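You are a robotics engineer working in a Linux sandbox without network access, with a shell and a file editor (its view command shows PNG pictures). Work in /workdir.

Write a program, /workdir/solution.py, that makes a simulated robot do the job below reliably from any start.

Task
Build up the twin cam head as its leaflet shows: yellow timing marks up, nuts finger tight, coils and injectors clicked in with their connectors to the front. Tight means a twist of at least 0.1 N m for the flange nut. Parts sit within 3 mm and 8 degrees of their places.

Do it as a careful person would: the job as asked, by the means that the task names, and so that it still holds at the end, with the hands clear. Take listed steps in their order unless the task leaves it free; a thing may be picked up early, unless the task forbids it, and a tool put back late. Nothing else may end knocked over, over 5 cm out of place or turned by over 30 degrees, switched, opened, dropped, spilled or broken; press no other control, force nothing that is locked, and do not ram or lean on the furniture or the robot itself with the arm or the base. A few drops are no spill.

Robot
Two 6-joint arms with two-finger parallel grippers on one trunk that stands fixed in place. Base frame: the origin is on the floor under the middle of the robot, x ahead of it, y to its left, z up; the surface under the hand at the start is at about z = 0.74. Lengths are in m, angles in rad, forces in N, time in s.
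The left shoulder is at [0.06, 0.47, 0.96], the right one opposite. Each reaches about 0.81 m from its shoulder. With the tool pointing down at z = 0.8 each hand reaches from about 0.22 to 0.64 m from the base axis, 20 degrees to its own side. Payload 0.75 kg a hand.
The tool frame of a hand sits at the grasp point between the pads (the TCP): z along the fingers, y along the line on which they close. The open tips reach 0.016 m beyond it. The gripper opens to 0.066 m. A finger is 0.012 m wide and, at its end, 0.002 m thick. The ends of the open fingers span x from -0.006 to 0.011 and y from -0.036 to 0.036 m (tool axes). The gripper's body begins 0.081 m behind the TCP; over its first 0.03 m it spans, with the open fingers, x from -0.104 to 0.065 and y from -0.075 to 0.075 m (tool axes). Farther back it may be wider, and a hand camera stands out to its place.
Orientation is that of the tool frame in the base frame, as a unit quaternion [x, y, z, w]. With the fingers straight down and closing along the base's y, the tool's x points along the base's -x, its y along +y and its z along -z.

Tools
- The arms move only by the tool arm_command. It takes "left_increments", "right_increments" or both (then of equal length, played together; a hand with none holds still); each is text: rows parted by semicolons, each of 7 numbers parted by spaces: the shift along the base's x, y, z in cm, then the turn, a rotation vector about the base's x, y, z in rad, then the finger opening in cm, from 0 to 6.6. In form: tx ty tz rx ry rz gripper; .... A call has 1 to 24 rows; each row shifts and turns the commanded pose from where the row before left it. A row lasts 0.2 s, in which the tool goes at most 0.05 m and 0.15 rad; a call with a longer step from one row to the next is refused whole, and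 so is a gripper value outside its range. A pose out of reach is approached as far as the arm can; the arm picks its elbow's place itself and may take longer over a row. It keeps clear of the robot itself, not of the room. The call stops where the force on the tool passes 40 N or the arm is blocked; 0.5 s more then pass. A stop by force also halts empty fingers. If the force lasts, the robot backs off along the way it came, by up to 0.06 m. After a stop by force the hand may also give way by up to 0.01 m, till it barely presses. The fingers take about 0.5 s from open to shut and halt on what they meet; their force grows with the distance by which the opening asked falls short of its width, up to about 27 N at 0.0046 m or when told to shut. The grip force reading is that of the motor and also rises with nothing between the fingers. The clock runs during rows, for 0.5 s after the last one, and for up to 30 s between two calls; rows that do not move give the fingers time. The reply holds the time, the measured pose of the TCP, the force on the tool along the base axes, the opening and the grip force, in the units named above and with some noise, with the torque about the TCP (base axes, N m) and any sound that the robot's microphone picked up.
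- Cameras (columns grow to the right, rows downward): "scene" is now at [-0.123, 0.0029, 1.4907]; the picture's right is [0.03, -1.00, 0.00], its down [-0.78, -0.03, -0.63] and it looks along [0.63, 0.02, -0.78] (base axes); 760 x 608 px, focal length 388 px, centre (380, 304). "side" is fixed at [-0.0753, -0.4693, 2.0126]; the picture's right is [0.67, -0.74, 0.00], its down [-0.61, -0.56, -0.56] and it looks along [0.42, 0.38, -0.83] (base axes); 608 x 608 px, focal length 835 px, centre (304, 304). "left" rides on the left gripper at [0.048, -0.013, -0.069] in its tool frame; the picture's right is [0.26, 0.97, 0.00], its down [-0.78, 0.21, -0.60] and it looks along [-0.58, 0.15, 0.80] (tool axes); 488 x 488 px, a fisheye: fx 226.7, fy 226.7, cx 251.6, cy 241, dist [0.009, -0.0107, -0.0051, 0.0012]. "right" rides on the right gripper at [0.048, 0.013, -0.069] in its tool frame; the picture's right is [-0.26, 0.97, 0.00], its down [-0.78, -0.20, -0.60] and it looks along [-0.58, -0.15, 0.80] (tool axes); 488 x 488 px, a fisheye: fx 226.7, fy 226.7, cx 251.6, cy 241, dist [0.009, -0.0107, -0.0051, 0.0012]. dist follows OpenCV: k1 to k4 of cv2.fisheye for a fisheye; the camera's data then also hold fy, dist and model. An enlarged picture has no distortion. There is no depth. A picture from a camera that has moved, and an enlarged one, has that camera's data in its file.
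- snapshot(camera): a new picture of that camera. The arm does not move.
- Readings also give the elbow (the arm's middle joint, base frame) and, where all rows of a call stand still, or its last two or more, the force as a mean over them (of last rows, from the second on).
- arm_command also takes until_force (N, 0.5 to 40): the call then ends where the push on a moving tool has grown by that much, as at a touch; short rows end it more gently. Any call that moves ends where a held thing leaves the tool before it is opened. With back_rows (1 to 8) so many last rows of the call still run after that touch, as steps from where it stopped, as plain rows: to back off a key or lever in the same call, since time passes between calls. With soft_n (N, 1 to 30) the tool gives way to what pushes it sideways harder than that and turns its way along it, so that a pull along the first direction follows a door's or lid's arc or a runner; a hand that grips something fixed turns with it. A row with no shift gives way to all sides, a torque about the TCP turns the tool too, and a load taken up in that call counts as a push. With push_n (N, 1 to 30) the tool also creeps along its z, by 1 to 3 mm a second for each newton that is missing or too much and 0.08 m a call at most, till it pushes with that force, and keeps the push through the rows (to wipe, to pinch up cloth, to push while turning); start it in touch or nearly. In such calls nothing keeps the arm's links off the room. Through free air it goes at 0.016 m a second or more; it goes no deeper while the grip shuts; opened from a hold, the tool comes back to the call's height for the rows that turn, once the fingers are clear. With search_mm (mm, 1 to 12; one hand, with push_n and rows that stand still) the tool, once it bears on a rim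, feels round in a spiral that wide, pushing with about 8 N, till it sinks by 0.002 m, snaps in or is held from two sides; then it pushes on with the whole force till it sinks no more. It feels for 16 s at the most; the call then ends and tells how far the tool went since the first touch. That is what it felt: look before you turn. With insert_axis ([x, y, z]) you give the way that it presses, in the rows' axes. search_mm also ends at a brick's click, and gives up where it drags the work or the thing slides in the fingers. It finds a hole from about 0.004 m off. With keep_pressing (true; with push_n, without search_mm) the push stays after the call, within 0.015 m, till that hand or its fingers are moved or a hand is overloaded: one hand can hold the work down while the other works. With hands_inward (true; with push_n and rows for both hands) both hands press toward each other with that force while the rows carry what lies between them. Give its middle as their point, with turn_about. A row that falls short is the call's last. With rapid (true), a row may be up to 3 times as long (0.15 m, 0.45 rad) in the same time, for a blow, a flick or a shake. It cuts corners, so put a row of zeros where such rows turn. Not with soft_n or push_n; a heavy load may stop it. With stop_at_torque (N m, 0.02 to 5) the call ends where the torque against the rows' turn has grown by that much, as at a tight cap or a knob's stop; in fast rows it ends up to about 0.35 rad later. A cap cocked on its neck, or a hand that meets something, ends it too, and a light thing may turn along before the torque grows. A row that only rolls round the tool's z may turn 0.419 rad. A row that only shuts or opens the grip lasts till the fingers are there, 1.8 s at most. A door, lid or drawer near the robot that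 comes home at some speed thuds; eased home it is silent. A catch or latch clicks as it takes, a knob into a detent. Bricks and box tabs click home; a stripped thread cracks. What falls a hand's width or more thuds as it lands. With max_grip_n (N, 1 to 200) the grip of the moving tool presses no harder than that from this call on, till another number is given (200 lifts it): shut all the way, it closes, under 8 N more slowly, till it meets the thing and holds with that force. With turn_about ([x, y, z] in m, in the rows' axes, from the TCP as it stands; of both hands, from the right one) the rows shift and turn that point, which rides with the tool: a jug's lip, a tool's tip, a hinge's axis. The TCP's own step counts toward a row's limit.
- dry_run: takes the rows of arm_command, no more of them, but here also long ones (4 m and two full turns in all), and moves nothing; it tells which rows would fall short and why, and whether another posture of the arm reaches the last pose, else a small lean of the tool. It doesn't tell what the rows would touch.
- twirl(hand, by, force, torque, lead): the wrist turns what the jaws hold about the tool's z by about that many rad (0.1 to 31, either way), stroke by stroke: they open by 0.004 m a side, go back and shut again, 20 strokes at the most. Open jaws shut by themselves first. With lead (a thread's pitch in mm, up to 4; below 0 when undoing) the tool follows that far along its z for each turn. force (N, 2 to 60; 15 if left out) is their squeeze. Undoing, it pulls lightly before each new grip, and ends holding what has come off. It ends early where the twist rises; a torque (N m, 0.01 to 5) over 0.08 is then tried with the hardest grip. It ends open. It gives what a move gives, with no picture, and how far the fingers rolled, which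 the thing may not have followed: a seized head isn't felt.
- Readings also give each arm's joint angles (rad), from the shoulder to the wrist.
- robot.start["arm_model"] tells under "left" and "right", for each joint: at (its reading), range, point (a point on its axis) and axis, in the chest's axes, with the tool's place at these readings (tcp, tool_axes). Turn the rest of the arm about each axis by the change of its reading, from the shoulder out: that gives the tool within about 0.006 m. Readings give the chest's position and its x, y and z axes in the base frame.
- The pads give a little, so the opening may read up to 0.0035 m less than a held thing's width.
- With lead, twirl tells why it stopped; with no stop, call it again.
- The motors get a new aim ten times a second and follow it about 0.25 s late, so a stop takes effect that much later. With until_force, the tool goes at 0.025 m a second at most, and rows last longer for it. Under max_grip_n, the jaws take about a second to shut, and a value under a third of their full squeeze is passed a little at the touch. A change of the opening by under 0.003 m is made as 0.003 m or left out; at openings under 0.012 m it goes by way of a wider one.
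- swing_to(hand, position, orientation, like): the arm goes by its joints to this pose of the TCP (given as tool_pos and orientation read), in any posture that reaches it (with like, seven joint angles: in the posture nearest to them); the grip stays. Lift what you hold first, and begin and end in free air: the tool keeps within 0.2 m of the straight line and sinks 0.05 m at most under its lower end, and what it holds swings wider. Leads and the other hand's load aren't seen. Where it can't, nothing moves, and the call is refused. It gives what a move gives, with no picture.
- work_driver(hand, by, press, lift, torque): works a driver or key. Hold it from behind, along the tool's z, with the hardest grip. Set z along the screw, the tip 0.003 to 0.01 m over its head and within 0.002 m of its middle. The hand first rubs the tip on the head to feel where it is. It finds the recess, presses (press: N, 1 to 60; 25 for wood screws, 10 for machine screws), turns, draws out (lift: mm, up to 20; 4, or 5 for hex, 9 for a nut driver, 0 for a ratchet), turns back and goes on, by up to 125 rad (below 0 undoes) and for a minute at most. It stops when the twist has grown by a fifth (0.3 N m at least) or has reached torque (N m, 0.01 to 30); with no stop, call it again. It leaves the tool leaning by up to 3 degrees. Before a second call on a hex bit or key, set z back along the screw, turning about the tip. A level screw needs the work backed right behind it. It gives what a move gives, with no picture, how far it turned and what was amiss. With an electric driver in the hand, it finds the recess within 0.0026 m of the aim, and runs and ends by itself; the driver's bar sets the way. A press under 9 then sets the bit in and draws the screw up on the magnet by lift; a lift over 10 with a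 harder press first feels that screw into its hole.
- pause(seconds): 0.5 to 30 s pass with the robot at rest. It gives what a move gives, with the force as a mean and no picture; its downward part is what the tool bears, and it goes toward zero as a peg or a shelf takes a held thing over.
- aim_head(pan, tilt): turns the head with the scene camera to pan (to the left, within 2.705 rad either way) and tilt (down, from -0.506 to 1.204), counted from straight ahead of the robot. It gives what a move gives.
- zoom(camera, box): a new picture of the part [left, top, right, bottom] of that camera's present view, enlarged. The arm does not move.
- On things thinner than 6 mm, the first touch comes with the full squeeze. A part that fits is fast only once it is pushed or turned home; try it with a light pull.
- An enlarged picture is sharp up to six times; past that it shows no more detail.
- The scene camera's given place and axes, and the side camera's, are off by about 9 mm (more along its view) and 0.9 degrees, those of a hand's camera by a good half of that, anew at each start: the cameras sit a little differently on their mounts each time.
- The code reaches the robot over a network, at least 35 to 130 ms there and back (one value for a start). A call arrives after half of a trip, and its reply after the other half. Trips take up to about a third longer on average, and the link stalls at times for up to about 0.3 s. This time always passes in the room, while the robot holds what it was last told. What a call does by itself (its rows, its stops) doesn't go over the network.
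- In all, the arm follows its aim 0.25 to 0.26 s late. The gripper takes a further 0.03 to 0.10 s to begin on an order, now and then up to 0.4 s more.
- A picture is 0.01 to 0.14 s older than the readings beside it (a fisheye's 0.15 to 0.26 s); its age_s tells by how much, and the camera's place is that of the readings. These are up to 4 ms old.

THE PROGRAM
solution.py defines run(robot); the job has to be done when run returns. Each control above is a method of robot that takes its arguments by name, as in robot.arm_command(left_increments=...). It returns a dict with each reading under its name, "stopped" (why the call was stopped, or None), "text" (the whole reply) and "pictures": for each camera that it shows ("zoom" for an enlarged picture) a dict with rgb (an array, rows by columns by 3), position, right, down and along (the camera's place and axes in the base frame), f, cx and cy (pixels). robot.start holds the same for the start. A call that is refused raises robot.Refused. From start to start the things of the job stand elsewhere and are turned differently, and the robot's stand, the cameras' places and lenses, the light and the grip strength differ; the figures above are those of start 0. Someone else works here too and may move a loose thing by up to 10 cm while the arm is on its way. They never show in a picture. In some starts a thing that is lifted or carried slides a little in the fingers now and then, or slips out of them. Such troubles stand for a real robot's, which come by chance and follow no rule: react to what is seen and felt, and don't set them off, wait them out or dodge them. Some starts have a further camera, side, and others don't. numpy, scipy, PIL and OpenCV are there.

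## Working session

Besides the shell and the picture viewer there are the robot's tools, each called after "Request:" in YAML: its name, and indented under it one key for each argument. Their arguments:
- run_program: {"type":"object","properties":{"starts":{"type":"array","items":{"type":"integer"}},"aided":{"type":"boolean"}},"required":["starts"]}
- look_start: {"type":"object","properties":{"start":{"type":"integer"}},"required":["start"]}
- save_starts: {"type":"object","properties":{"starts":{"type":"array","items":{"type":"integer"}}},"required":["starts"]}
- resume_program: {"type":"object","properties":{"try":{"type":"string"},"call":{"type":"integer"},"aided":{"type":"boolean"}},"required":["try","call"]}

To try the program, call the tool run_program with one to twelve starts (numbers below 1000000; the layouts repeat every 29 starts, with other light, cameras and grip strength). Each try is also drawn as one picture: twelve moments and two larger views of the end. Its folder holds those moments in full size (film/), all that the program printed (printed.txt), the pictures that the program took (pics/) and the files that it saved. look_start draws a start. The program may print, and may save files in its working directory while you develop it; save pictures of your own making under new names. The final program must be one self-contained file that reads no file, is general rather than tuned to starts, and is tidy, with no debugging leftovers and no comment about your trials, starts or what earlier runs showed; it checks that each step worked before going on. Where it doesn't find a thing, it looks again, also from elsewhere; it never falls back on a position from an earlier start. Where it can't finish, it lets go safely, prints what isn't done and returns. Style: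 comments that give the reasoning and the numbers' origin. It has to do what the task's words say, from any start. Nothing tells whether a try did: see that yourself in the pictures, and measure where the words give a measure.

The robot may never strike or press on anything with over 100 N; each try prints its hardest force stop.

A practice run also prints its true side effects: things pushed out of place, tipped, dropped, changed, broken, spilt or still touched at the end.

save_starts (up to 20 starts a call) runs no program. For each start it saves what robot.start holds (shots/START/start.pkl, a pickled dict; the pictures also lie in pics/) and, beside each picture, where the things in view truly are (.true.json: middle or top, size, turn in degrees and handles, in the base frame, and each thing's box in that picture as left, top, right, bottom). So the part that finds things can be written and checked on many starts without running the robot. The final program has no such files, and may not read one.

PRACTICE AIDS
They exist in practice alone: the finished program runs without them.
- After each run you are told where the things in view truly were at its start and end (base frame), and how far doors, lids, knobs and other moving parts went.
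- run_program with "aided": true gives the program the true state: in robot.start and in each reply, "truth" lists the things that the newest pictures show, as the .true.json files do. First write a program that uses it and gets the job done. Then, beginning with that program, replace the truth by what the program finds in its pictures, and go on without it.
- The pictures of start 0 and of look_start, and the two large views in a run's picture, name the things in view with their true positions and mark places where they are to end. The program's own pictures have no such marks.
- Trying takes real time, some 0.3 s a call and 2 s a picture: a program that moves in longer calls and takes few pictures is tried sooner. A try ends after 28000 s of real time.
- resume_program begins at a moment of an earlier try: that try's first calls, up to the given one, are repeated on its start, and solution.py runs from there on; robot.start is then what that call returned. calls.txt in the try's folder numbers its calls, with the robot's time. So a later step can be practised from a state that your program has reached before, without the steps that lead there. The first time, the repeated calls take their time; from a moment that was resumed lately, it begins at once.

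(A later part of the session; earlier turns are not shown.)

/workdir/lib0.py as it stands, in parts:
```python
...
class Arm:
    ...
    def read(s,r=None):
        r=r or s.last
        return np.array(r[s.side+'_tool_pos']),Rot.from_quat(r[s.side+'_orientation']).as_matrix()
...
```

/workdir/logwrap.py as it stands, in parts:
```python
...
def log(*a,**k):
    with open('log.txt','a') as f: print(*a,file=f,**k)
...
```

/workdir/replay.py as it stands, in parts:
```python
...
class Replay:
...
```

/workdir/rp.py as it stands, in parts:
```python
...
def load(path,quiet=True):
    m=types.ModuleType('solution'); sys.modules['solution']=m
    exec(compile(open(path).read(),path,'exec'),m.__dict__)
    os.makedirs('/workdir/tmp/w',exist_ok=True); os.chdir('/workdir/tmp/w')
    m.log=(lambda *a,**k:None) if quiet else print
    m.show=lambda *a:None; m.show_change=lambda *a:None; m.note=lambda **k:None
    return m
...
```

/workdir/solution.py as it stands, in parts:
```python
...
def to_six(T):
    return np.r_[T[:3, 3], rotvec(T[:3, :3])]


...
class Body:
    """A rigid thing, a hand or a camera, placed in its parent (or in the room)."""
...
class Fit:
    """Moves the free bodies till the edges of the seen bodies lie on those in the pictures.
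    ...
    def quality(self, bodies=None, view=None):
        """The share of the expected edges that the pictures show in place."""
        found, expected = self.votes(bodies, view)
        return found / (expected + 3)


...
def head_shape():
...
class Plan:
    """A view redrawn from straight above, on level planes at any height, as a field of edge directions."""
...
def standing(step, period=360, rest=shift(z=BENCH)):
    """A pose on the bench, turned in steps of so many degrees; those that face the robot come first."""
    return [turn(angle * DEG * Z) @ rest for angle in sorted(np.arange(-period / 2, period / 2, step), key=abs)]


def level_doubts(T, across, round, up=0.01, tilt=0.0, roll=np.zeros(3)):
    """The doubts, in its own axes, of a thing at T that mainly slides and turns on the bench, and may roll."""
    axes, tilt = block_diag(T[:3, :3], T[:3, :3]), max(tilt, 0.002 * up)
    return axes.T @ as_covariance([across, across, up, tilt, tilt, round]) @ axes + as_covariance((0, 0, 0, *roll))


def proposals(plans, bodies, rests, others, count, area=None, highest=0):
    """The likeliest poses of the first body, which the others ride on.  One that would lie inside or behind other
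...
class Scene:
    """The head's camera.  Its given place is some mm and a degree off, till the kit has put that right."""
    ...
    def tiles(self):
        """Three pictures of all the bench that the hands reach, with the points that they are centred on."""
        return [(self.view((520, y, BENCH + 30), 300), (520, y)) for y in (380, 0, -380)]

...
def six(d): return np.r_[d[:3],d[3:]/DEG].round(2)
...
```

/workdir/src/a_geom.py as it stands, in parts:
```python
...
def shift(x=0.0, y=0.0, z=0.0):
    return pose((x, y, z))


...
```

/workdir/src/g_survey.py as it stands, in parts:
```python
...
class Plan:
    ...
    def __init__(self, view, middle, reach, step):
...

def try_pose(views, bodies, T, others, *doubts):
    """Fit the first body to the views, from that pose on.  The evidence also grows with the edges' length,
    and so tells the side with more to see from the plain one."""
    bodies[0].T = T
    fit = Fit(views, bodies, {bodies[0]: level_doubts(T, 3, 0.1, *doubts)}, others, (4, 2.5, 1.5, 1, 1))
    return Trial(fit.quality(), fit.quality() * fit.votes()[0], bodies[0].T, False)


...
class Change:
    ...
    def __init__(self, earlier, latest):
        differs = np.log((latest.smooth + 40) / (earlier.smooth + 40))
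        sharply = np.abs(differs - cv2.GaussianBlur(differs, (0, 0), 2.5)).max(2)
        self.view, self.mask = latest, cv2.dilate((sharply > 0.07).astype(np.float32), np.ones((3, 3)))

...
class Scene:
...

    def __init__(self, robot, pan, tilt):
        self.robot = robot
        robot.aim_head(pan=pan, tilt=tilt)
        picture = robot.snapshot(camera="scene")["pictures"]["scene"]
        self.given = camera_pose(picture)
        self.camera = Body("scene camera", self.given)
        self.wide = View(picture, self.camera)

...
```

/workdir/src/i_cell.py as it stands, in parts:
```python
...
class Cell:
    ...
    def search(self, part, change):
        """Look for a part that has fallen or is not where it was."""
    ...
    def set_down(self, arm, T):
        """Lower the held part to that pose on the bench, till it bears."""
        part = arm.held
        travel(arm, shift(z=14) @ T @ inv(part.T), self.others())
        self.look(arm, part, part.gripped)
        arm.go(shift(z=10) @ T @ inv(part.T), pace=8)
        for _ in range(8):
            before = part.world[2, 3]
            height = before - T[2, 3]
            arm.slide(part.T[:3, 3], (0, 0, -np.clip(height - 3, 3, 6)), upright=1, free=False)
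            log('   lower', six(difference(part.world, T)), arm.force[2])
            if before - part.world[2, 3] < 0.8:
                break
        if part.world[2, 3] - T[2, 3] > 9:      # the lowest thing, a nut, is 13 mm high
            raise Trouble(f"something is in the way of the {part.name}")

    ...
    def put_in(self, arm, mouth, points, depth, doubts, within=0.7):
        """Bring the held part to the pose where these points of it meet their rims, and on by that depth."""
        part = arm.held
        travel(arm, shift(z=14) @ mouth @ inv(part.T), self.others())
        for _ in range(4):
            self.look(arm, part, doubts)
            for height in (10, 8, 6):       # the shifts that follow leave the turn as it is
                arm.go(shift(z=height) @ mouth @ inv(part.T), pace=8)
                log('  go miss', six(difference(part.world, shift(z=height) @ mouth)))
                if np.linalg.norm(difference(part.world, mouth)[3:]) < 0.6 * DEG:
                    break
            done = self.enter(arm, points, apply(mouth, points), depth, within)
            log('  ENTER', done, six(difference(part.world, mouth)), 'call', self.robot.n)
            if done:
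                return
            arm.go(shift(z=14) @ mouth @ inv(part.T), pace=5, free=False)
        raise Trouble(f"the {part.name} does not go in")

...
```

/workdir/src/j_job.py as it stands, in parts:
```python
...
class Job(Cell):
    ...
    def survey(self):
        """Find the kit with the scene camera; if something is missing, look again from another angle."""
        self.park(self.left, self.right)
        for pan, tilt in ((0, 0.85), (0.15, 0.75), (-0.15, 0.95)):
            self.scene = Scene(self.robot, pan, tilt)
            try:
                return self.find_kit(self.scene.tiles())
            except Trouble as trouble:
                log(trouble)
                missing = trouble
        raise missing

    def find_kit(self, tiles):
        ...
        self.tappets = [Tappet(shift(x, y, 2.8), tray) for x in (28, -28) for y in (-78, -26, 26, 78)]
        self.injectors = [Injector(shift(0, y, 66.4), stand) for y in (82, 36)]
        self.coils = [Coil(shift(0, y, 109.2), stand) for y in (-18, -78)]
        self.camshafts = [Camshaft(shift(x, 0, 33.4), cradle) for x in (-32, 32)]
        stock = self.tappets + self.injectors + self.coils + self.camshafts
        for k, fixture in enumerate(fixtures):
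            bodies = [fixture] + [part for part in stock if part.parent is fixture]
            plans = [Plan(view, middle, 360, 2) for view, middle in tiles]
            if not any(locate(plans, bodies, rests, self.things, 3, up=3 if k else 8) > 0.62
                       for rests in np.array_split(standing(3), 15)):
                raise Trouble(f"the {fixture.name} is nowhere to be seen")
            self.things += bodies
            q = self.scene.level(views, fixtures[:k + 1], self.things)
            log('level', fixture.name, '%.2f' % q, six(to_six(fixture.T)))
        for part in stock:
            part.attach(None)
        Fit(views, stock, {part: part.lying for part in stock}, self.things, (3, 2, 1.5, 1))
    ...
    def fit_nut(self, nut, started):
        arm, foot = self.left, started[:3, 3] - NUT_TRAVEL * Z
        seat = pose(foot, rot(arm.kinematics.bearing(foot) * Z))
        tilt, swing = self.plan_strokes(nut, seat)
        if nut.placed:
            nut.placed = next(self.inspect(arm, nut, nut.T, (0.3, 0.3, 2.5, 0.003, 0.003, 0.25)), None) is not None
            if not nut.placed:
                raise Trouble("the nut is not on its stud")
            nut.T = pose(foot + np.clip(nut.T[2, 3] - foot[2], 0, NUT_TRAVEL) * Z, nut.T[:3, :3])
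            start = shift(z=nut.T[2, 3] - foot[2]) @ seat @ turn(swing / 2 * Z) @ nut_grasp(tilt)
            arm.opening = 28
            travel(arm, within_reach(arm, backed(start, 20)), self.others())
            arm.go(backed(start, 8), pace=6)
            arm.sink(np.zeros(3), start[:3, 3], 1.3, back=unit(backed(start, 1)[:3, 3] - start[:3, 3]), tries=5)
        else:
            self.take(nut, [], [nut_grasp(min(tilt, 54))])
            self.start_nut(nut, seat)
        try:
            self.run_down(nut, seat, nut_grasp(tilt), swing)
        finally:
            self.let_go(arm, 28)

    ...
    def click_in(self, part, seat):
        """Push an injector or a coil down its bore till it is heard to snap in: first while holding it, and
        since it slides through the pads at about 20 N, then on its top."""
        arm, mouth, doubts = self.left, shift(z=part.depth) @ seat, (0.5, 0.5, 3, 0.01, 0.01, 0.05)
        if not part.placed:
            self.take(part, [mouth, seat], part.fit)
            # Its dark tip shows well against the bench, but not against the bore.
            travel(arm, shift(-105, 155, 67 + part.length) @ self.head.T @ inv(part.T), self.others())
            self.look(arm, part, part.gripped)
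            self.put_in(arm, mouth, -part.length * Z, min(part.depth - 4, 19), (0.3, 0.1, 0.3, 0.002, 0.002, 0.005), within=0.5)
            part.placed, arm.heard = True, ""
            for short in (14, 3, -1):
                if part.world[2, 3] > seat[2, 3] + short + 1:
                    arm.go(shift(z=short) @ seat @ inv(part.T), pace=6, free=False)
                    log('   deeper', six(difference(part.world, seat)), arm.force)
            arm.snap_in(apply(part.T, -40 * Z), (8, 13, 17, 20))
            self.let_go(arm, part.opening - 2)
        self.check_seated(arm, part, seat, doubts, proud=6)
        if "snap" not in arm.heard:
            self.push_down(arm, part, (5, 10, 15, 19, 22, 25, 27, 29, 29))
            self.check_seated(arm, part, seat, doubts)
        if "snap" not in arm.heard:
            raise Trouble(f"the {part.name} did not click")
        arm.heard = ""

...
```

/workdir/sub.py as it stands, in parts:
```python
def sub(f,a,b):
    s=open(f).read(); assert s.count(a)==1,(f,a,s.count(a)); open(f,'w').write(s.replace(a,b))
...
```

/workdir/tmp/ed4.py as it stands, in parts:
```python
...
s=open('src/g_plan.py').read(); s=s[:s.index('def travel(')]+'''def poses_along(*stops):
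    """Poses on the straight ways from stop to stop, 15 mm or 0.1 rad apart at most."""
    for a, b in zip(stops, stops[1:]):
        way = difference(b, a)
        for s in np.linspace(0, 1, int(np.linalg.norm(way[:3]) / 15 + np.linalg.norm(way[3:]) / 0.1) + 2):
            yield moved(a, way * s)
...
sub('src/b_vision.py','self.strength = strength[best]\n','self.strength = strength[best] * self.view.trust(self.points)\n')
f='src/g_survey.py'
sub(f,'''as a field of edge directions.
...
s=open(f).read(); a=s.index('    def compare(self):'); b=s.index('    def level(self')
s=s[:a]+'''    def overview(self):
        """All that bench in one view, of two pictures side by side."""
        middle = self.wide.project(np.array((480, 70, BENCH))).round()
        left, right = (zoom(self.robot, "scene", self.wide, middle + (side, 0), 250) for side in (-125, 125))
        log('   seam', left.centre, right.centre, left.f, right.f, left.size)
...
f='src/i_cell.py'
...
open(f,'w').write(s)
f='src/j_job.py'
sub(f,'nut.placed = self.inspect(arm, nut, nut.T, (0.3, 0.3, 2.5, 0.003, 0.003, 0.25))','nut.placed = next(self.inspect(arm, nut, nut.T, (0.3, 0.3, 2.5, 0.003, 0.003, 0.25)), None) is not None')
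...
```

```bash
cd /workdir && cat exp/base.py exp/full.py exp/slip.py exp/dA.py exp/dB.py exp/r1.py logwrap.py rp.py replay.py lg3.sh f.sh; cat src/c_shapes.py | head -120
```

```text
def draw(view,fit,scale=1.5):
    im=cv2.resize(view.rgb,None,fx=scale,fy=scale,interpolation=cv2.INTER_CUBIC)
    for e in fit.edges:
        if e.view is not view: continue
        for p,a,o,s in zip(e.pixels,e.along,e.offset,e.strength):
            c=(0,255,0) if abs(o)<1 and s>0.15 else (255,0,255)
            p1=((p+0.5-a*1.2)*scale-0.5)*16; p2=((p+0.5+a*1.2)*scale-0.5)*16
            cv2.line(im,tuple(np.round(p1).astype(int)),tuple(np.round(p2).astype(int)),c,1,cv2.LINE_AA,4)
    return im
NSHOW=[0]; MAXBAD=[1]; DUMP=(); CELL=[None]
def show(fit,tag):
    vs=list(dict.fromkeys(e.view for e in fit.edges)); NSHOW[0]+=1; log('  [v%03d]'%NSHOW[0],end='')
    if vs and DUMP and tag in DUMP:
        v=vs[-1]; b=[e.body for e in fit.edges if e.body.name==tag and e.body in fit.free]
        if b: pickle.dump(dict(pic=dict(rgb=v.rgb,f=v.f,cx=v.centre[0],cy=v.centre[1],dist=v.dist,model='fisheye' if v.dist is not None else ''),cam=v.camera.world,part=b[0].world,
            fingers=[f.world for a in (CELL[0].left,CELL[0].right) for f in a.fingers]),open('d%03d_%s.pkl'%(NSHOW[0],tag),'wb'))
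    if vs: cv2.imwrite('v%03d_%s.jpg'%(NSHOW[0],tag),np.hstack([draw(v,fit,732/v.rgb.shape[0])[:730] for v in vs])[...,::-1])
def six(d): return np.r_[d[:3],d[3:]/DEG].round(2)
def nut_truth(c,arm,at):
    if 'truth' not in c.robot.start: return ''
    at=apply(shift(595,125,740)@inv(c.head.T),at)
    tr=[t for t in c.robot.snapshot(camera=arm.side).get('truth',[]) if 'flange nut' in t['name']]
    if not tr: return None
    t=min(tr,key=lambda t:np.linalg.norm(np.array(t['centre'])*1000-at)); return np.array(t['centre'])*1000-at,t['tilt'],t['yaw']
def film(c,tag,at,reach=120):
    v=c.scene.view(at,reach); NSHOW[0]+=1; cv2.imwrite('v%03d_%s.jpg'%(NSHOW[0],tag),v.rgb[...,::-1])
def whole(c,first=0,last=99,skip=()):
    CELL[0]=c; bad=[]
    for k,s in enumerate(c.steps()):
        if first<=k<=last and k not in skip:
            try: c.do(*s)
            except Trouble as t:
                print('FAILED',k,t); log('FAILED',k,t); bad.append(k)
                if len(bad)>MAXBAD[0] or 8<=k<=11: break
                s[1].placed=True
            checkpoint(c,'s%02d'%k)
    c.leave(); film(c,'end',c.head.T[:3,3]+100*Z,170); print('ALL DONE' if not bad else 'NOT DONE',bad)
def truth_of(c,part):
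    if 'truth' not in c.robot.start: return ''
    at=apply(shift(595,125,740)@inv(c.head.T),part.centre); key={'camshaft':'camshaft','tappet':'tappet','bridge':'bridge','nut':'flange nut'}.get(part.name,part.name)
    r=c.robot.snapshot(camera='scene'); NSHOW[0]+=1; cv2.imwrite('v%03d_trouble.jpg'%NSHOW[0],np.asarray(r['pictures']['scene']['rgb'])[...,::-1])
    tr=sorted([t for t in r.get('truth',[]) if key in t['name']],key=lambda t:np.linalg.norm(np.array(t['centre'])*1000-at))[:2]
    return 'v%03d'%NSHOW[0],at.round(),[(np.array(t['centre'])*1000,t['tilt'],t['yaw']) for t in tr]
def dump_case(c,wanted,overview):
    if not any(p.fallen for p in c.parts()) or 'truth' not in c.robot.start: return
    m=c.scene.wide.project(np.array((480,70,BENCH))).round()-(250,100); rows=[]; first=None
    for j in range(2):
        row=[]
        for i in range(4):
            b=m+(125*i,100*j); p=c.robot.zoom(camera='scene',box=[float(v) for v in (*b,*(b+(125,100)))])['pictures']['zoom']; first=first or p; row.append(np.asarray(p['rgb']))
        rows.append(np.hstack(row))
    n=c.robot.n; cv2.imwrite('case%d.png'%n,np.vstack(rows)[...,::-1])
    c.case=dict(wanted=wanted,overview=overview,f=first['f'],cx=first['cx'],cy=first['cy'],truth=c.robot.snapshot(camera='scene')['truth'])
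    checkpoint(c,'case%d'%n); del c.case
def experiment(robot):
    c=Job(robot); c.survey(); c.calibrate(); checkpoint(c,'cal'); whole(c)
RND=np.random.default_rng(); _play=Arm.play; _pick=Cell.pick; CHANCE={}; MAXBAD[0]=3
def _p(self,arm,part,grasp):
    _pick(self,arm,part,grasp); arm.slip=None
    if arm.held and not getattr(part,'drops',0) and RND.random()<CHANCE.get(part.name,0):
        arm.slip=0 if RND.random()<0.4 else int(RND.uniform(2,38 if part.weight else 22))
def _pl(self,steps,command,hold=2,opening=None,**o):
    if self.held and getattr(self,'slip',None) is not None and len(steps):
        if self.slip>=len(steps): self.slip-=len(steps)
        else:
            k,self.slip=self.slip,None; self.held.drops=1; w=(self.width+RND.uniform(3.5,6))/10
            rows=[(*s[:3]/10,*s[3:],0) for s in steps[:k]]+[(*s[:3]/10,*s[3:],w) for s in steps[k:k+2*(k>0)]]+[(0,)*6+(w,)]+[(0,)*7]
            log('DROP',self.held.name,k,len(steps),'call',self.robot.n)
            for a in range(0,len(rows),24):
                self.read(self.robot.arm_command(**{self.side+'_increments':';'.join(' '.join('%.5f'%v for v in r) for r in rows[a:a+24])}))
            self.drive.lose(self.q)
            if self.width<min(self.held.widths)-4.5: self.lost()
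            self.grip(0); raise Trouble('did not drop')
    return _play(self,steps,command,hold,opening,**o)
Cell.pick=_p; Arm.play=_pl
CHANCE.update(tappet=0.7,injector=1,coil=1)
def experiment(robot):
    c=Job(robot); c.survey(); c.calibrate(); checkpoint(c,'cal'); whole(c,skip=range(8,16))
CHANCE.update(camshaft=0.45,bridge=0.55,nut=0.6)
def _rd(self,nut,*a): pass
Job.run_down=_rd
def experiment(robot):
    c=Job(robot); c.survey(); c.calibrate(); checkpoint(c,'cal'); whole(c,8,15)
def experiment(robot):
    c,arm,part,doubts=restore(robot,'/workdir/cases/046_start5_0241_tappet_check_seated_0.61.pkl'); n=robot.n
    c.scene.wide=restore(robot,'/workdir/runs/046_start5/ck_cal.pkl').scene.wide; c.scene.wide.camera=c.scene.camera; robot.n=n
    part.placed=True; k=c.tappets.index(part)
    whole(c,k,k+1)


# ---- development only
import pickle, time, traceback
np.set_printoptions(precision=2, suppress=True, linewidth=200)
LOG=[]
class Logged:
    def __init__(s,robot): s._r=robot; s.start=robot.start; s.Refused=robot.Refused; s.n=0; s.add('start',{},robot.start)
    def add(s,name,kw,r):
        d={k:v for k,v in r.items() if k not in('pictures',)}; d['call']=name; d['kw']=kw; d['n']=s.n
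        d['pictures']={k:{a:b for a,b in p.items() if a!='rgb'} for k,p in r.get('pictures',{}).items()}
        LOG.append(d)
    def __getattr__(s,name):
        f=getattr(s._r,name)
        def call(**kw):
            r=f(**kw); s.n+=1; s.add(name,kw,r); return r
        return call
def log(*a,**k):
    with open('log.txt','a') as f: print(*a,file=f,**k)
def note(**kw): LOG[-1].setdefault('notes',{}).update(kw)
def run(robot):
    try: experiment(Logged(robot))
    except Exception: print(traceback.format_exc())
    finally: pickle.dump(LOG,open('log.pkl','wb'))
class _P(pickle.Pickler):
    def persistent_id(s,o):
        if isinstance(o,Logged): return 'robot'
        if isinstance(o,type) and globals().get(o.__name__) is o and o.__module__==__name__: return 'class '+o.__name__
    def reducer_override(s,o):
        if type(o).__module__==__name__ and not isinstance(o,(type,Logged)) and hasattr(o,'__dict__') and not callable(o): return (object.__new__,(type(o),),o.__dict__)
        return NotImplemented
def checkpoint(cell,name):
    with open('ck_%s.pkl'%name,'wb') as f: _P(f).dump((cell,cell.robot.n))
    log('== checkpoint',name,'call',cell.robot.n)

def restore(robot,path):
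    class U(pickle.Unpickler):
        def persistent_load(s,p): return robot if p=='robot' else globals()[p[6:]]
    cell,robot.n=U(open(path,'rb')).load(); return cell
"""load(sol) -> namespace ; at(ns,run,ck) -> cell on a Replay"""
import sys,os,types,pickle,numpy as np
sys.path.insert(0,'/workdir')
from replay import Replay
def load(path,quiet=True):
    m=types.ModuleType('solution'); sys.modules['solution']=m
    exec(compile(open(path).read(),path,'exec'),m.__dict__)
    os.makedirs('/workdir/tmp/w',exist_ok=True); os.chdir('/workdir/tmp/w')
    m.log=(lambda *a,**k:None) if quiet else print
    m.show=lambda *a:None; m.show_change=lambda *a:None; m.note=lambda **k:None
    return m
def at(m,run,ck):
    r=Replay(run); r.strict=False
    return m.restore(r,f'/workdir/runs/{run}/ck_{ck}.pkl')
"""Replays a try's recorded replies."""
import pickle,cv2,numpy as np,os
class Replay:
    def __init__(s,run,n=0):
        s.dir=f'/workdir/runs/{run}'; s.L={d['n']:d for d in pickle.load(open(s.dir+'/log.pkl','rb'))[1:]}; s.first=min(s.L)-1; s.n=n
        fs=sorted((f for f in os.listdir(s.dir+'/pics') if f.endswith('png') and not f.startswith('000_')),key=lambda f:int(f.split('_')[0])); ks=[n for n in sorted(s.L) if s.L[n]['pictures']]; s.F=dict(zip(ks[::-1],fs[::-1]))
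        s.start={'truth':1}; s.Refused=Exception; s.strict=True
    def __getattr__(s,name):
        if name.startswith('_'): raise AttributeError(name)
        def call(**kw):
            s.n+=1; d=dict(s.L[s.n]); assert d['call']==name,(s.n,d['call'],name)
            if s.strict and name=='arm_command': assert all(len(d['kw'].get(k,''))//12==len(v)//12 for k,v in kw.items() if k.endswith('ments')),(s.n,kw,d['kw'])
            d['pictures']={k:dict(p,rgb=cv2.imread(f'{s.dir}/pics/{s.F[s.n]}')[...,::-1].copy()) for k,p in d['pictures'].items()}
            return d
        return call
#!/bin/bash
# lg3.sh RUN PATTERN LINES [WIDTH]: log from the first line matching PATTERN
sed -n "/$2/,\$p" runs/$1/log.txt | sed 's/np.float64//g; s/np.True_/T/g; s/np.False_/F/g; s/array//g; s/  */ /g' | cut -c1-${4:-150} | head -$3
#!/bin/bash
# f.sh RUN PATTERN BEFORE AFTER [nth]
n=$(grep -n "$2" runs/$1/log.txt | sed -n "${5:-1}p" | cut -d: -f1); [ -z "$n" ] && { echo none; exit; }
a=$((n-$3)); [ $a -lt 1 ] && a=1
sed -n "$a,$((n+$4))p" runs/$1/log.txt | sed 's/np.float64//g; s/array//g; s/np.True_/T/g; s/np.False_/F/g; s/  */ /g' | cut -c1-170 | grep -v "guess [0-9]"


# ---------------------------------------------------------------- the kit
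# All sizes were measured in enlarged pictures from several sides.  The head's frame stands on
# the bench under its middle: x from inlet to exhaust, y towards the sprockets' end.

DECK = 84.0         # the face with the tappet bores
SADDLE = 110.0      # the camshafts' axis, and the face that the bridges sit on
STUD_TIP = 137.5
WELL_TOP = 104.0    # the coils' tubes
BOSS_TOP = 63.0     # the injectors' bosses
TAPPET_HEIGHT, BRIDGE_HEIGHT, NUT_HEIGHT = 24.0, 18.0, 13.0
NUT_FLATS, PITCH = 13.0, 1.25
NUT_TRAVEL = 7.5    # from where its thread takes down to the bridge
INJECTOR_LENGTH, COIL_LENGTH = 63.5, 106.1
BORES = [(x, y) for x in (45, -45) for y in (-62, -26, 26, 62)]
STUDS = [(x, y) for y in (-95, 95) for x in (70, -70)]
WELLS = [(0, -44), (0, 44)]
PORTS = [(-100.5, -44), (-100.5, 44)]
LABEL_X = 73.0      # the INLET and EXHAUST labels lie this far either side of the middle


def head_shape():
    s = Shape(4)
    s.slab((-95, 95), (-144.6, 144.6), (0, 7), 9)
    s.slab((-84.8, 84.8), (-107.8, 107.8), (7, DECK), 9)
    for x, y in BORES:
        s.circle((x, y, DECK), 15)
    for x, y in STUDS:
        s.rod((x, y, SADDLE), (x, y, STUD_TIP - 1), 4, rims=(False, False))
        s.circle((x, y, STUD_TIP), 3.1)
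        s.circle((np.sign(x) * 84, np.sign(y) * 134, 11.7), 4.9)        # the plate's bolts
    for x, y in WELLS:
        s.rod((x, y, DECK), (x, y, WELL_TOP), 13.9, rims=(False, True))
        s.circle((x, y, WELL_TOP), 10.8)
    for x, y in PORTS:
        s.slab((-112.8, -80), (y - 21.9, y + 21.9), (24, BOSS_TOP), 7)
        s.circle((x, y, BOSS_TOP), 7.2)
        s.circle((-115.5, y, 35.2), 9, X)
    for side in (-1, 1):
        s.outline(rectangle((side * LABEL_X - 8, side * LABEL_X + 8), (-38, 38), DECK))
        ys = sorted((side * 86, side * 104))        # a bearing wall with its two saddles
        s.box((-80, 80), ys, (DECK, 98), edges=False)
        for xs in ((-80, -57.6), (-32.4, 32.4), (57.6, 80)):
            s.box(xs, ys, (98, SADDLE), edges=False)
            s.outline(rectangle(xs, ys, SADDLE))
        for y in ys:
            s.line((-80, y, DECK), (-80, y, SADDLE))
    ys = (-118, -111)                               # the red plate, slotted for the camshafts' tails
    s.box((-66, 66), ys, (60, 99), edges=False)
    for xs in ((-66, -51.3), (-38.6, 38.6), (51.3, 66)):
        s.box(xs, ys, (99, 114.2), edges=False)
        s.outline(rectangle(xs, ys, 114.2))
    s.outline([(-66, -118, 114), (-66, -118, 60), (66, -118, 60), (66, -118, 114)], closed=False)
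    s.outline([(-66, -111, 114), (-66, -111, 60), (-66, -118, 60)], closed=False)
    return s.done()


def tray_shape():
    s = Shape(5)
    s.slab((-52, 52), (-106, 106), (0, 6.4), 5)
    return s.done()


def stand_shape():
    """The stand of the coils and injectors."""
    s = Shape(5)
    s.slab((-22, 22), (-106, 106), (0, 19.2), 5)
    return s.done()


def cradle_shape():
    """The cradle of the camshafts."""
    s = Shape(5)
    s.box((-55.8, 55.8), (-100, 100), (0, 3), edges=False)
    s.outline(rectangle((-55.8, 55.8), (-100, 100), 3))
    for ys in ((-100, -90), (90, 100)):
        s.box((-56, 56), ys, (3, 21), edges=False)
        for xs in ((-56, -44.6), (-19.4, 19.4), (44.6, 56)):
            s.box(xs, ys, (21, 33.8), edges=False)
            s.outline(rectangle(xs, ys, 33.8))
        for y in ys:
            s.line((-56, y, 3), (-56, y, 33.8))
    return s.done()


def tappet_shape():
    """Origin in the middle of its foot."""
    s = Shape(2.5)
    s.rod(0.7 * Z, (TAPPET_HEIGHT - 0.3) * Z, 13.95)
    s.circle(TAPPET_HEIGHT * Z, 10)         # the shim
    return s.done()


def camshaft_shape():
    """Origin in the middle of the coloured band, y towards the sprocket, z to the timing mark."""
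    s = Shape(3)
    s.rod(-11 * Y, 11 * Y, 10.5)
    for side in (-1, 1):
        for a, b in ((11.5, 19.7), (32.3, 55.7), (68.3, 80)):
            s.rod(side * a * Y, side * b * Y, 10.4, rims=(False, False))
        s.rod(side * 80 * Y, side * 84 * Y, 14.5)                               # thrust collar
        s.rod(side * 85 * Y, side * 104.6 * Y, 11.3, rims=(False, True))        # journal
        heel = [(side * 15.2 * np.cos(a), 0, 15.2 * np.sin(a)) for a in np.linspace(-2.1, 2.1, 9)]
        nose = [(side * (6.7 * np.cos(a) - 16), 0, 6.7 * np.sin(a)) for a in np.linspace(2.1, 4.18, 4)]
        for middle in (side * 26, side * 62):
            ring = np.array(heel + nose) + (middle - 6.3) * Y
            s.prism(ring, 12.6 * Y, edges=False)
            s.outline(ring)
            s.outline(ring + 12.6 * Y)
    s.rod(105 * Y, 118 * Y, 10.4, rims=(False, False))
    s.rod(118 * Y, 126 * Y, 28, rims=(False, False), sides=False)               # sprocket
    s.outline(rectangle((-3, 3), (117.7, 126.3), 29.3))                         # timing mark
    s.box((-4.1, 4.1), (-122, -108), (-10, 10))                                 # flat tail
    return s.done()


def bridge_shape():
    """Origin in the middle of its underside, x along it."""
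    s = Shape(4)
```

```bash
cd /workdir && cat > tmp/t22.py <<'E'
import sys; sys.path.insert(0,'/workdir')
from rp import *
import cv2
m=load('/workdir/solution.py')
for run in sys.argv[1:]:
    r=Replay(run); r.strict=False
    n=[k for k in sorted(r.L) if r.L[k]['call']=='aim_head'][0]; r.n=n-1
    sc=m.Scene(r,0,0.85); tiles=sc.tiles()
    head=m.Body('head',np.eye(4),m.head_shape()); plans=[m.Plan(v,mid,360,2) for v,mid in tiles]; views=[v for v,_ in tiles]
    rests=np.array_split(m.standing(3),15)[0]
    for T in m.proposals(plans,[head],rests,[],2):
        out=[]
        for across,up,tilt,px in ((3,8,0.016,(4,2.5,1.5,1,1)),(20,20,0.02,(4,2.5,1.5,1,1)),(20,20,0.02,(7,5,3,2,1.5,1,1))):
            head.T=T; f=m.Fit(views,[head],{head:m.level_doubts(T,across,0.1,up,tilt)},[],px); out.append('%.2f %s'%(f.quality(),m.six(m.to_six(head.T))))
        print(run,*out)
E
python3 tmp/t22.py 056_start60 056_start58 056_start59 056_start61
```

```text
056_start60 0.40 [578.87 128.01 735.4   -0.12   1.21   0.05] 0.40 [579.36 128.12 734.97  -0.08   1.18   0.06] 0.72 [606.14 137.04 709.63   0.52  -0.02   0.35]
056_start60 0.28 [572.17 163.3  743.53   1.33   0.95   0.87] 0.29 [571.51 163.23 744.09   1.37   1.     0.92] 0.28 [574.89 163.73 741.29   1.74   0.78   1.03]
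056_start58 0.86 [594.89 134.41 743.64   0.17   0.37   0.46] 0.86 [594.85 134.4  743.67   0.17   0.37   0.46] 0.86 [594.85 134.4  743.67   0.17   0.37   0.46]
056_start58 0.33 [579.1  135.09 740.37   0.67  -0.1    0.63] 0.33 [579.3  135.15 740.15   0.7   -0.1    0.63] 0.33 [582.04 135.35 737.98   0.76  -0.3    0.71]
056_start59 0.84 [592.67 129.98 734.33  -0.38  -0.24   0.89] 0.84 [592.76 130.   734.25  -0.38  -0.25   0.89] 0.84 [592.76 130.   734.26  -0.38  -0.25   0.89]
056_start59 0.36 [573.53 129.79 733.8   -0.22  -0.57   0.88] 0.37 [574.1  129.88 733.36  -0.18  -0.64   0.89] 0.33 [577.6  130.47 730.3    0.14  -0.86   1.02]
056_start61 0.84 [579.91 129.26 735.93   0.14   0.61   0.29] 0.84 [579.96 129.27 735.88   0.14   0.61   0.29] 0.84 [579.97 129.27 735.88   0.14   0.61   0.29]
056_start61 0.36 [564.67 129.95 732.39   0.69   0.06   0.43] 0.35 [566.56 130.35 730.81   0.86  -0.13   0.42] 0.35 [567.23 130.54 730.08   0.94  -0.11   0.47]
```

```bash
cd /workdir && cat sub.py && python3 - <<'E'
from sub import *
f='src/g_survey.py'
sub(f,'''def try_pose(views, bodies, T, others, *doubts):''','''def try_pose(views, bodies, T, others, up, *doubts):''')
sub(f,'''    fit = Fit(views, bodies, {bodies[0]: level_doubts(T, 3, 0.1, *doubts)}, others, (4, 2.5, 1.5, 1, 1))''',
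'''    search = (7, 5, 3, 2, 1.5, 1, 1) if up > 5 else (4, 2.5, 1.5, 1, 1)
    fit = Fit(views, bodies, {bodies[0]: level_doubts(T, max(3, up), 0.1, up, *doubts)}, others, search)''')
sub(f,'''    def __init__(self, robot, pan, tilt):''','''    def __init__(self, robot, pan, tilt, higher):''')
sub(f,'''Body("scene camera", self.given)''','''Body("scene camera", shift(z=higher) @ self.given)''')
f='src/j_job.py'
sub(f,'''if something is missing, look again from another angle."""''','''if something is missing, look again from another angle
        and with another guess at the camera's height."""''')
sub(f,'''        for pan, tilt in ((0, 0.85), (0.15, 0.75), (-0.15, 0.95)):
            self.scene = Scene(self.robot, pan, tilt)''','''        for setting in ((0, 0.85, 0), (0.15, 0.75, 25), (-0.15, 0.95, -25), (0, 0.9, 0)):
            self.scene = Scene(self.robot, *setting)''')
sub(f,'up=3 if k else 8','up=3 if k else 10')
E
for s in 58 59 61 62 63 64 65; do echo "#### $s"; grep -E "^(DROP|TROUBLE|FAILED|=====|  FOUND|  not found| righting| put down)" runs/056_start$s/log.txt | sed 's/np.float64//g; s/array//g; s/np.True_/T/g; s/np.False_/F/g; s/  */ /g' | wc -l; done;  grep -E "(^DROP|^TROUBLE|^FAILED|  FOUND|  not found|^ righting|^ put down)" runs/056_start58/log.txt | sed 's/np.float64//g; s/array//g; s/np.True_/T/g; s/np.False_/F/g; s/  */ /g' | cut -c1-200 | head -70
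```

```text
def sub(f,a,b):
    s=open(f).read(); assert s.count(a)==1,(f,a,s.count(a)); open(f,'w').write(s.replace(a,b))
def between(f,a,b,new):
    s=open(f).read(); i=s.index(a); j=s.index(b,i) if b else len(s); open(f,'w').write(s[:i]+new+s[j:])
#### 58
128
#### 59
176
#### 61
191
#### 62
137
#### 63
155
#### 64
163
#### 65
173
DROP tappet 0 19 call 52
TROUBLE the tappet slipped out of the fingers ('v002', ([581., 325., 755.]), [(([586., 329., 759.]), 77, -66.0), (([581., 377., 755.]), 0, -90.0)])
 [v004] FOUND tappet 0.69 True [588.71 336.31 761.05] z [0.77 0.59 0.22] ('v005', ([583., 329., 761.]), [(([586., 329., 759.]), 77, -66.0), (([581., 377., 755.]), 0, -90.0)])
 righting tappet left 52 tool [-0.01 -0.01 -1. ] lean 77
 put down tappet 41 [392.58 343.34 743.95] lean 20 tool [-0.51 -0.66 -0.55]
 [v009] FOUND tappet 0.73 True [388.4 339.68 755.04] z [ 0.01 -0.02 1. ] ('v010', ([383., 333., 755.]), [(([386., 334., 752.]), 0, 102.0), (([525., 325., 755.]), 0, -90.0)])
DROP tappet 3 19 call 160
TROUBLE the tappet slipped out of the fingers ('v015', ([580., 377., 755.]), [(([580., 428., 755.]), 0, -91.0), (([525., 377., 755.]), 0, -90.0)])
 FOUND tappet 0.62 True [569.27 426.74 770.62] z [0.01 0.01 1. ] ('v021', ([565., 419., 771.]), [(([580., 428., 755.]), 0, -91.0), (([525., 429., 755.]), 0, -90.0)])
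 FOUND tappet 0.70 True [604.51 464.55 760.32] z [ 0.67 -0.22 0.71] ('v030', ([600., 457., 760.]), [(([595., 454., 765.]), 46, 89.0), (([581., 482., 755.]), 0, -90.0)])
DROP tappet 7 20 call 281
TROUBLE the tappet slipped out of the fingers ('v036', ([601., 381., 752.]), [(([525., 377., 755.]), 0, -90.0), (([525., 429., 755.]), 0, -90.0)])
 [v038] FOUND tappet 0.81 False [622.87 495.71 753.27] z [-0.08 1. -0. ] ('v039', ([619., 488., 753.]), [(([618., 487., 754.]), 90, 5.0), (([525., 481., 755.]), 0, -90.0)])
 righting tappet left 250 tool [ 0.06 -0.72 -0.69] lean 90
TROUBLE the fingers do not get to the tappet ('v041', ([618., 488., 754.]), [(([618., 487., 754.]), 90, 5.0), (([525., 481., 755.]), 0, -90.0)])
 [v043] FOUND tappet 0.67 False [622.13 495.25 753.98] z [-0.08 1. 0. ] ('v044', ([618., 487., 754.]), [(([618., 487., 754.]), 90, 5.0), (([525., 481., 755.]), 0, -90.0)])
 righting tappet left 357 tool [-0.05 0.64 -0.77] lean 90
TROUBLE the left arm was stopped on its way ('v046', ([618., 487., 754.]), [(([618., 487., 754.]), 90, 5.0), (([525., 481., 755.]), 0, -90.0)])
 FOUND tappet 0.61 False [676.52 478.27 771.27] z [-0.53 0.85 -0. ] ('v052', ([672., 470., 771.]), [(([618., 487., 754.]), 90, 5.0), (([525., 481., 755.]), 0, -90.0)])
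 righting tappet left 42 tool [ 0.25 -0.4 -0.88] lean 90
TROUBLE the tappet is not where it was ('v054', ([668., 465., 776.]), [(([618., 487., 754.]), 90, 5.0), (([525., 481., 755.]), 0, -90.0)])
 FOUND tappet 0.62 False [641.73 483.78 789.27] z [ 0.52 -0.85 0. ] ('v058', ([637., 476., 789.]), [(([618., 487., 754.]), 90, 5.0), (([525., 481., 755.]), 0, -90.0)])
TROUBLE no hand can get at the tappet ('v059', ([637., 476., 789.]), [(([618., 487., 754.]), 90, 5.0), (([525., 481., 755.]), 0, -90.0)])
 FOUND tappet 0.59 False [622.89 495.7 753.27] z [-0.09 1. 0. ] ('v062', ([619., 488., 753.]), [(([618., 487., 754.]), 90, 5.0), (([525., 481., 755.]), 0, -90.0)])
 righting tappet left 353 tool [-0.05 0.61 -0.79] lean 90
TROUBLE the left arm was stopped on its way ('v064', ([618., 487., 753.]), [(([618., 487., 754.]), 90, 5.0), (([525., 481., 755.]), 0, -90.0)])
 FOUND tappet 0.56 False [698.52 491.94 753.27] z [-0.52 0.85 0. ] ('v070', ([694., 483., 753.]), [(([618., 487., 754.]), 90, 5.0), (([525., 481., 755.]), 0, -90.0)])
 righting tappet left 249 tool [ 0.34 -0.55 -0.77] lean 90
TROUBLE the tappet is not where it was ('v072', ([694., 483., 753.]), [(([618., 487., 754.]), 90, 5.0), (([525., 481., 755.]), 0, -90.0)])
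 FOUND tappet 0.61 False [652.06 327.71 791.27] z [-0.41 0.91 0. ] ('v077', ([647., 319., 791.]), [(([525., 325., 755.]), 0, -90.0), (([525., 377., 755.]), 0, -90.0)])
 righting tappet left 351 tool [ 0.03 -0.06 -1. ] lean 90
TROUBLE the tappet is not where it was ('v079', ([647., 319., 791.]), [(([525., 325., 755.]), 0, -90.0), (([525., 377., 755.]), 0, -90.0)])
 FOUND tappet 0.54 False [666.44 359.16 771.27] z [ 0.4 -0.91 0. ] ('v082', ([661., 351., 771.]), [(([525., 325., 755.]), 0, -90.0), (([525., 377., 755.]), 0, -90.0)])
 righting tappet left 138 tool [ 0.23 -0.51 -0.83] lean 90
 righting tappet left 142 tool [ 0.33 -0.5 -0.8 ] lean 91
TROUBLE the left arm does not reach [683. 359. 805.] ('v084', ([677., 352., 780.]), [(([618., 487., 754.]), 90, 5.0), (([525., 377., 755.]), 0, -90.0)])
 [v088] FOUND tappet 0.61 True [674.11 400.26 780.59] z [ 0.45 -0.9 0.01] ('v089', ([669., 392., 781.]), [(([618., 487., 754.]), 90, 5.0), (([525., 377., 755.]), 0, -90.0)])
 righting tappet left 353 tool [ 0.07 -0.13 -0.99] lean 89
TROUBLE the left arm was stopped on its way ('v090', ([669., 392., 781.]), [(([618., 487., 754.]), 90, 5.0), (([525., 377., 755.]), 0, -90.0)])
FAILED 3 the tappet could not be fitted
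DROP tappet 8 21 call 516
TROUBLE the tappet slipped out of the fingers ('v093', ([534., 225., 752.]), [(([540., 250., 760.]), 180, 104.0), (([640., 151., 823.]), 0, 101.0)])
 [v095] FOUND tappet 0.76 False [547.38 258.57 756.95] z [ 0. 0. -1.] ('v096', ([541., 251., 757.]), [(([540., 250., 760.]), 180, 104.0), (([525., 377., 755.]), 0, -90.0)])
 righting tappet left 117 tool [ 0.29 -0.66 -0.69] lean 180
 put down tappet 117 [378.29 336.08 753.95] lean 90 tool [ 0.66 0.23 -0.71]
 [v099] FOUND tappet 0.75 False [396.34 331.07 753.92] z [ 0.94 0.33 -0. ] ('v100', ([391., 325., 754.]), [(([391., 324., 754.]), 90, -71.0), (([525., 377., 755.]), 0, -90.0)])
 righting tappet left 24 tool [-0.5 -0.17 -0.85] lean 90
 put down tappet 21 [390.01 340.02 739.3 ] lean 0 tool [-0.41 -0.73 -0.54]
DROP tappet 8 24 call 646
TROUBLE the tappet slipped out of the fingers ('v108', ([530., 296., 752.]), [(([528., 346., 759.]), 0, -98.0), (([525., 429., 755.]), 0, -90.0)])
 [v109] FOUND tappet 0.83 False [539.27 357.35 751.65] z [-0. 0. 1.] ('v110', ([534., 350., 752.]), [(([528., 346., 759.]), 0, -98.0), (([525., 429., 755.]), 0, -90.0)])
DROP tappet 19 21 call 707
TROUBLE the tappet slipped out of the fingers ('v116', ([550., 150., 752.]), [(([550., 99., 823.]), 0, -93.0), (([552., 176., 836.]), 180, 132.0)])
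TROUBLE the tappet is not in its seat ('v122', ([550., 151., 823.]), [(([552., 175., 836.]), 180, 132.0), (([550., 99., 823.]), 0, -93.0)])
 [v123] FOUND tappet 0.78 False [561.3 183.81 832.95] z [ 0. 0. -1.] ('v124', ([555., 176., 833.]), [(([552., 175., 836.]), 180, 132.0), (([550., 99., 823.]), 0, -93.0)])
 righting tappet left 120 tool [ 0.79 0.26 -0.56] lean 180
 put down tappet 110 [384.1 350.85 753.88] lean 90 tool [ 0.26 -0.51 -0.82]
 FOUND tappet 0.60 False [396.15 339.57 753.27] z [ 0.5 -0.87 -0. ] ('v129', ([391., 333., 753.]), [(([391., 333., 754.]), 90, -151.0), (([525., 481., 755.]), 0, -90.0)])
 righting tappet left 29 tool [-0.27 0.46 -0.85] lean 90
TROUBLE the tappet is not where it was ('v131', ([389., 332., 753.]), [(([391., 333., 754.]), 90, -151.0), (([525., 481., 755.]), 0, -90.0)])
 FOUND tappet 0.61 False [395.97 340.3 753.27] z [-0.48 0.87 -0. ] ('v135', ([391., 334., 753.]), [(([391., 333., 754.]), 90, -151.0), (([525., 481., 755.]), 0, -90.0)])
 righting tappet left 32 tool [ 0.27 -0.49 -0.83] lean 90
 put down tappet 25 [394.15 339.23 743.88] lean 20 tool [-0.59 0.1 -0.8 ]
 [v138] FOUND tappet 0.78 True [394.97 339.46 752.53] z [-0. 0.01 -1. ] ('v139', ([390., 333., 753.]), [(([391., 333., 752.]), 180, -64.0), (([525., 481., 755.]), 0, -90.0)])
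 righting tappet left 129 tool [ 0.22 0.69 -0.69] lean 179
 put down tappet 114 [388.18 352.21 753.95] lean 90 tool [ 0.1 -0.69 -0.72]
 [v142] FOUND tappet 0.74 False [391.86 339.56 753.98] z [ 0.15 -0.99 -0. ] ('v143', ([387., 333., 754.]), [(([387., 334., 754.]), 90, 8.0), (([525., 481., 755.]), 0, -90.0)])
 righting tappet left 19 tool [-0.1 0.69 -0.72] lean 90
 righting tappet left 25 tool [-0.11 0.62 -0.78] lean 97
 put down tappet 21 [389.99 339.98 739.3 ] lean 0 tool [-0.49 -0.69 -0.54]
```

```bash
cd /workdir && cat > ep.py <<'E'
"""ep.py RUN... : one line per slip episode"""
import sys,re
K={'slipped':'slip','not where':'NW','no hand':'NH','not reach':'REACH','stopped on':'STOP','do not get':'NG','missed':'MISS','nowhere':'NS','not in its seat':'SEAT','not go in':'NI','in the way':'WAY','no way':'NOWAY','did not click':'NC','not on its stud':'STUD','did not drop':'ND'}
for run in sys.argv[1:]:
    ep=None; L=open(f'/workdir/runs/{run}/log.txt').read().split('\n')
    for i,l in enumerate(L):
        l=l.replace('np.float64','').replace('array','')
        if 'LOST' in l and ep is None: ep=[run[-2:],'L%d'%(i+1),l.split()[1],'from',','.join(str(round(float(v))) for v in re.findall(r'-?\d+\.\d*',l)[:3])]; continue
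        if ep is None: continue
        if 'FOUND' in l:
            v=re.findall(r'-?\d+\.\d*',l); ep.append('F%s(%d,%d,%d|%d)'%(v[0][1:],*[round(float(x)) for x in v[1:4]],round(57.3*__import__('math').acos(max(-1,min(1,float(v[6])))))))
        elif l.startswith('TROUBLE'): ep.append(next((b for a,b in K.items() if a in l),l[8:40]))
        elif l.startswith(' put down'): ep.append('put'+re.search(r'lean (\d+)',l)[1])
        elif l.startswith('FAILED'): ep.append('**FAILED**')
        elif 'checkpoint s' in l: print(*[e for k,e in enumerate(ep) if not(k==5 and e=='slip')]); ep=None
E
python3 ep.py $(cd runs; ls -d 055_*); echo; python3 ep.py 056_start{58,59,61,62,63,64,65} | grep tappet
```

```text
30 L148 tappet from 537,82,837 SEAT F.62(517,112,833|180) NW F.73(533,115,817|180) REACH F.62(517,112,833|180) NH F.64(710,692,756|146) NH F.72(551,651,757|127) NW F.64(517,112,833|180) NG F.64(517,112,833|180) NG F.63(720,702,756|74) NH **FAILED**
34 L254 camshaft from 434,-121,806 F.81(458,-156,771|8) put4
40 L846 coil from 611,332,892 F.76(698,379,799|46) put0 F.75(667,378,796|0) REACH put0 F.81(663,368,796|0)
42 L622 bridge from 601,78,915 SEAT F.85(605,68,867|0)
43 L432 nut from 668,13,912
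t6 L30 tappet from 588,312,863 F.82(607,343,751|180) NW F.70(607,343,751|180) REACH F.64(589,335,769|180) put90 F.65(391,339,754|90) put10 F.79(390,338,754|0)
t6 L215 tappet from 593,418,768 F.68(577,407,754|16) NW F.65(590,415,757|80) put0
t8 L339 bridge from 343,4,766 F.91(348,10,749|0)

58 L35 tappet from 585,331,765 F.69(589,336,761|77) put20 F.73(388,340,755|0)
58 L111 tappet from 582,383,869 F.62(569,427,771|0)
58 L213 tappet from 606,389,870 F.81(623,496,753|90) NG F.67(622,495,754|90) STOP F.61(677,478,771|90) NW F.62(642,484,789|90) NH F.59(623,496,753|90) STOP F.56(699,492,753|90) NW F.61(652,328,791|90) NW F.54(666,359,771|90) REACH F.61(674,400,781|89) STOP **FAILED**
58 L640 tappet from 540,233,901 F.76(547,259,757|180) put90 F.75(396,331,754|90) put0
58 L725 tappet from 535,304,900 F.83(539,357,752|0)
58 L778 tappet from 556,158,836 SEAT F.78(561,184,833|180) put90 F.60(396,340,753|90) NW F.61(396,340,753|90) put20 F.78(395,339,753|180) put90 F.74(392,340,754|90) put0
59 L36 tappet from 570,334,768 F.89(571,354,759|90) NH F.75(571,354,759|90) NH F.61(571,354,759|90) NH F.53(571,354,759|90) NH F.47(571,354,759|90) NH F.39(571,354,759|90) NH F.34(571,354,759|90) NH F.48(555,326,752|180) NW F.56(581,341,763|115) NW **FAILED**
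59 L520 tappet from 568,387,767 F.66(586,387,759|90) NW F.58(586,387,759|90) NW F.54(627,388,803|90) NH F.52(585,385,759|90) NW F.54(686,392,753|90) STOP F.47(581,386,759|90) NW F.41(586,387,759|90) NW F.35(586,387,759|90) NW F.50(637,417,771|90) STOP **FAILED**
59 L1202 tappet from 629,161,849 SEAT F.80(632,183,834|0)
59 L1290 tappet from 519,320,890 F.87(447,367,752|0)
59 L1337 tappet from 519,350,891 F.46(505,388,752|0) NW NS NS F.40(504,388,752|0) NW NS NS NS NS NS **FAILED**
59 L1964 tappet from 514,437,771 F.80(511,438,754|180) put90 F.72(393,339,754|90) put0
59 L2061 tappet from 540,195,854 SEAT F.61(536,195,837|138) put90 F.79(397,344,754|90) put0
61 L60 tappet from 568,378,766 F.89(584,387,755|0) NW F.84(561,356,751|180) put90 F.64(385,339,753|90) put0
61 L294 tappet from 519,445,903 F.79(323,640,753|90) put0
62 L32 tappet from 583,332,767 F.80(599,307,753|90) NW F.67(599,307,753|90) NW F.57(599,307,753|90) NW F.48(599,307,753|90) NH F.41(599,307,753|90) NH F.52(568,324,751|180) NW F.30(599,307,753|90) NW F.30(599,307,753|90) NW F.26(599,307,753|90) NW **FAILED**
62 L397 tappet from 629,152,873 F.59(711,279,758|41) NH F.76(579,379,753|8) NW F.70(711,234,752|0) NH F.66(718,235,753|90) NH F.59(664,36,877|90) NH F.51(710,279,759|41) NH F.67(578,378,752|0) NW F.49(711,233,752|0) NW F.49(664,36,877|90) NH **FAILED**
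62 L925 tappet from 586,437,771 F.67(544,406,751|180) STOP F.76(545,410,751|180) REACH F.60(540,407,757|180) put90 REACH put90 REACH REACH put90 REACH REACH put90 REACH REACH **FAILED**
63 L68 tappet from 591,355,871 F.86(629,336,752|0)
63 L147 tappet from 645,204,870
63 L198 tappet from 534,388,770 F.79(532,375,762|109) put20 F.78(393,339,753|180) put90 REACH put90 REACH REACH put90 REACH REACH put90 REACH REACH put90 REACH REACH **FAILED**
63 L300 tappet from 541,334,899 F.76(584,379,761|76) NG F.68(586,381,759|79) put0 REACH REACH put0 REACH REACH put0 REACH REACH put0 REACH REACH **FAILED**
63 L420 tappet from 533,490,766 F.56(521,490,751|180) NW F.47(516,490,764|47) NW F.41(513,489,764|31) NW F.33(519,491,752|0) MISS F.31(517,490,764|46) NW F.32(534,488,759|90) NW F.38(516,490,765|49) NW F.27(514,490,764|46) NW F.31(516,490,765|49) NW **FAILED**
64 L32 tappet from 641,61,835
64 L109 tappet from 582,478,770 F.91(580,479,755|0)
64 L148 tappet from 524,324,894 F.78(620,393,757|48) STOP F.60(620,393,757|48) STOP F.66(518,329,752|0) NW F.56(618,390,756|36) STOP F.49(618,390,756|36) STOP F.51(628,373,848|38) NW F.54(519,329,751|180) NW F.57(626,372,850|38) NW F.57(518,328,751|180) NW **FAILED**
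64 L578 tappet from 524,376,768 F.84(524,375,755|0)
64 L617 tappet from 549,158,902 SEAT F.81(608,221,859|180) NG F.63(608,221,859|180) put90 F.69(389,335,754|90) put20 F.72(397,343,753|180) put90 F.76(393,334,754|90) put0
64 L804 tappet from 525,479,893 F.80(578,477,759|90) put0
65 L74 tappet from 577,367,860 F.73(575,373,762|76) NG F.65(578,375,759|77) put90 F.72(390,339,753|90) put0
65 L204 tappet from 635,141,858 SEAT F.54(612,137,833|180) NW F.56(611,136,833|180) NW F.81(656,146,837|0)
65 L463 tappet from 628,201,869 F.87(597,256,758|0)
65 L551 tappet from 522,366,768 F.88(521,367,755|0)
65 L605 tappet from 522,404,903 F.75(504,429,759|90) put10 F.77(393,336,754|0)
65 L689 tappet from 522,472,769 F.81(522,471,755|0)
```

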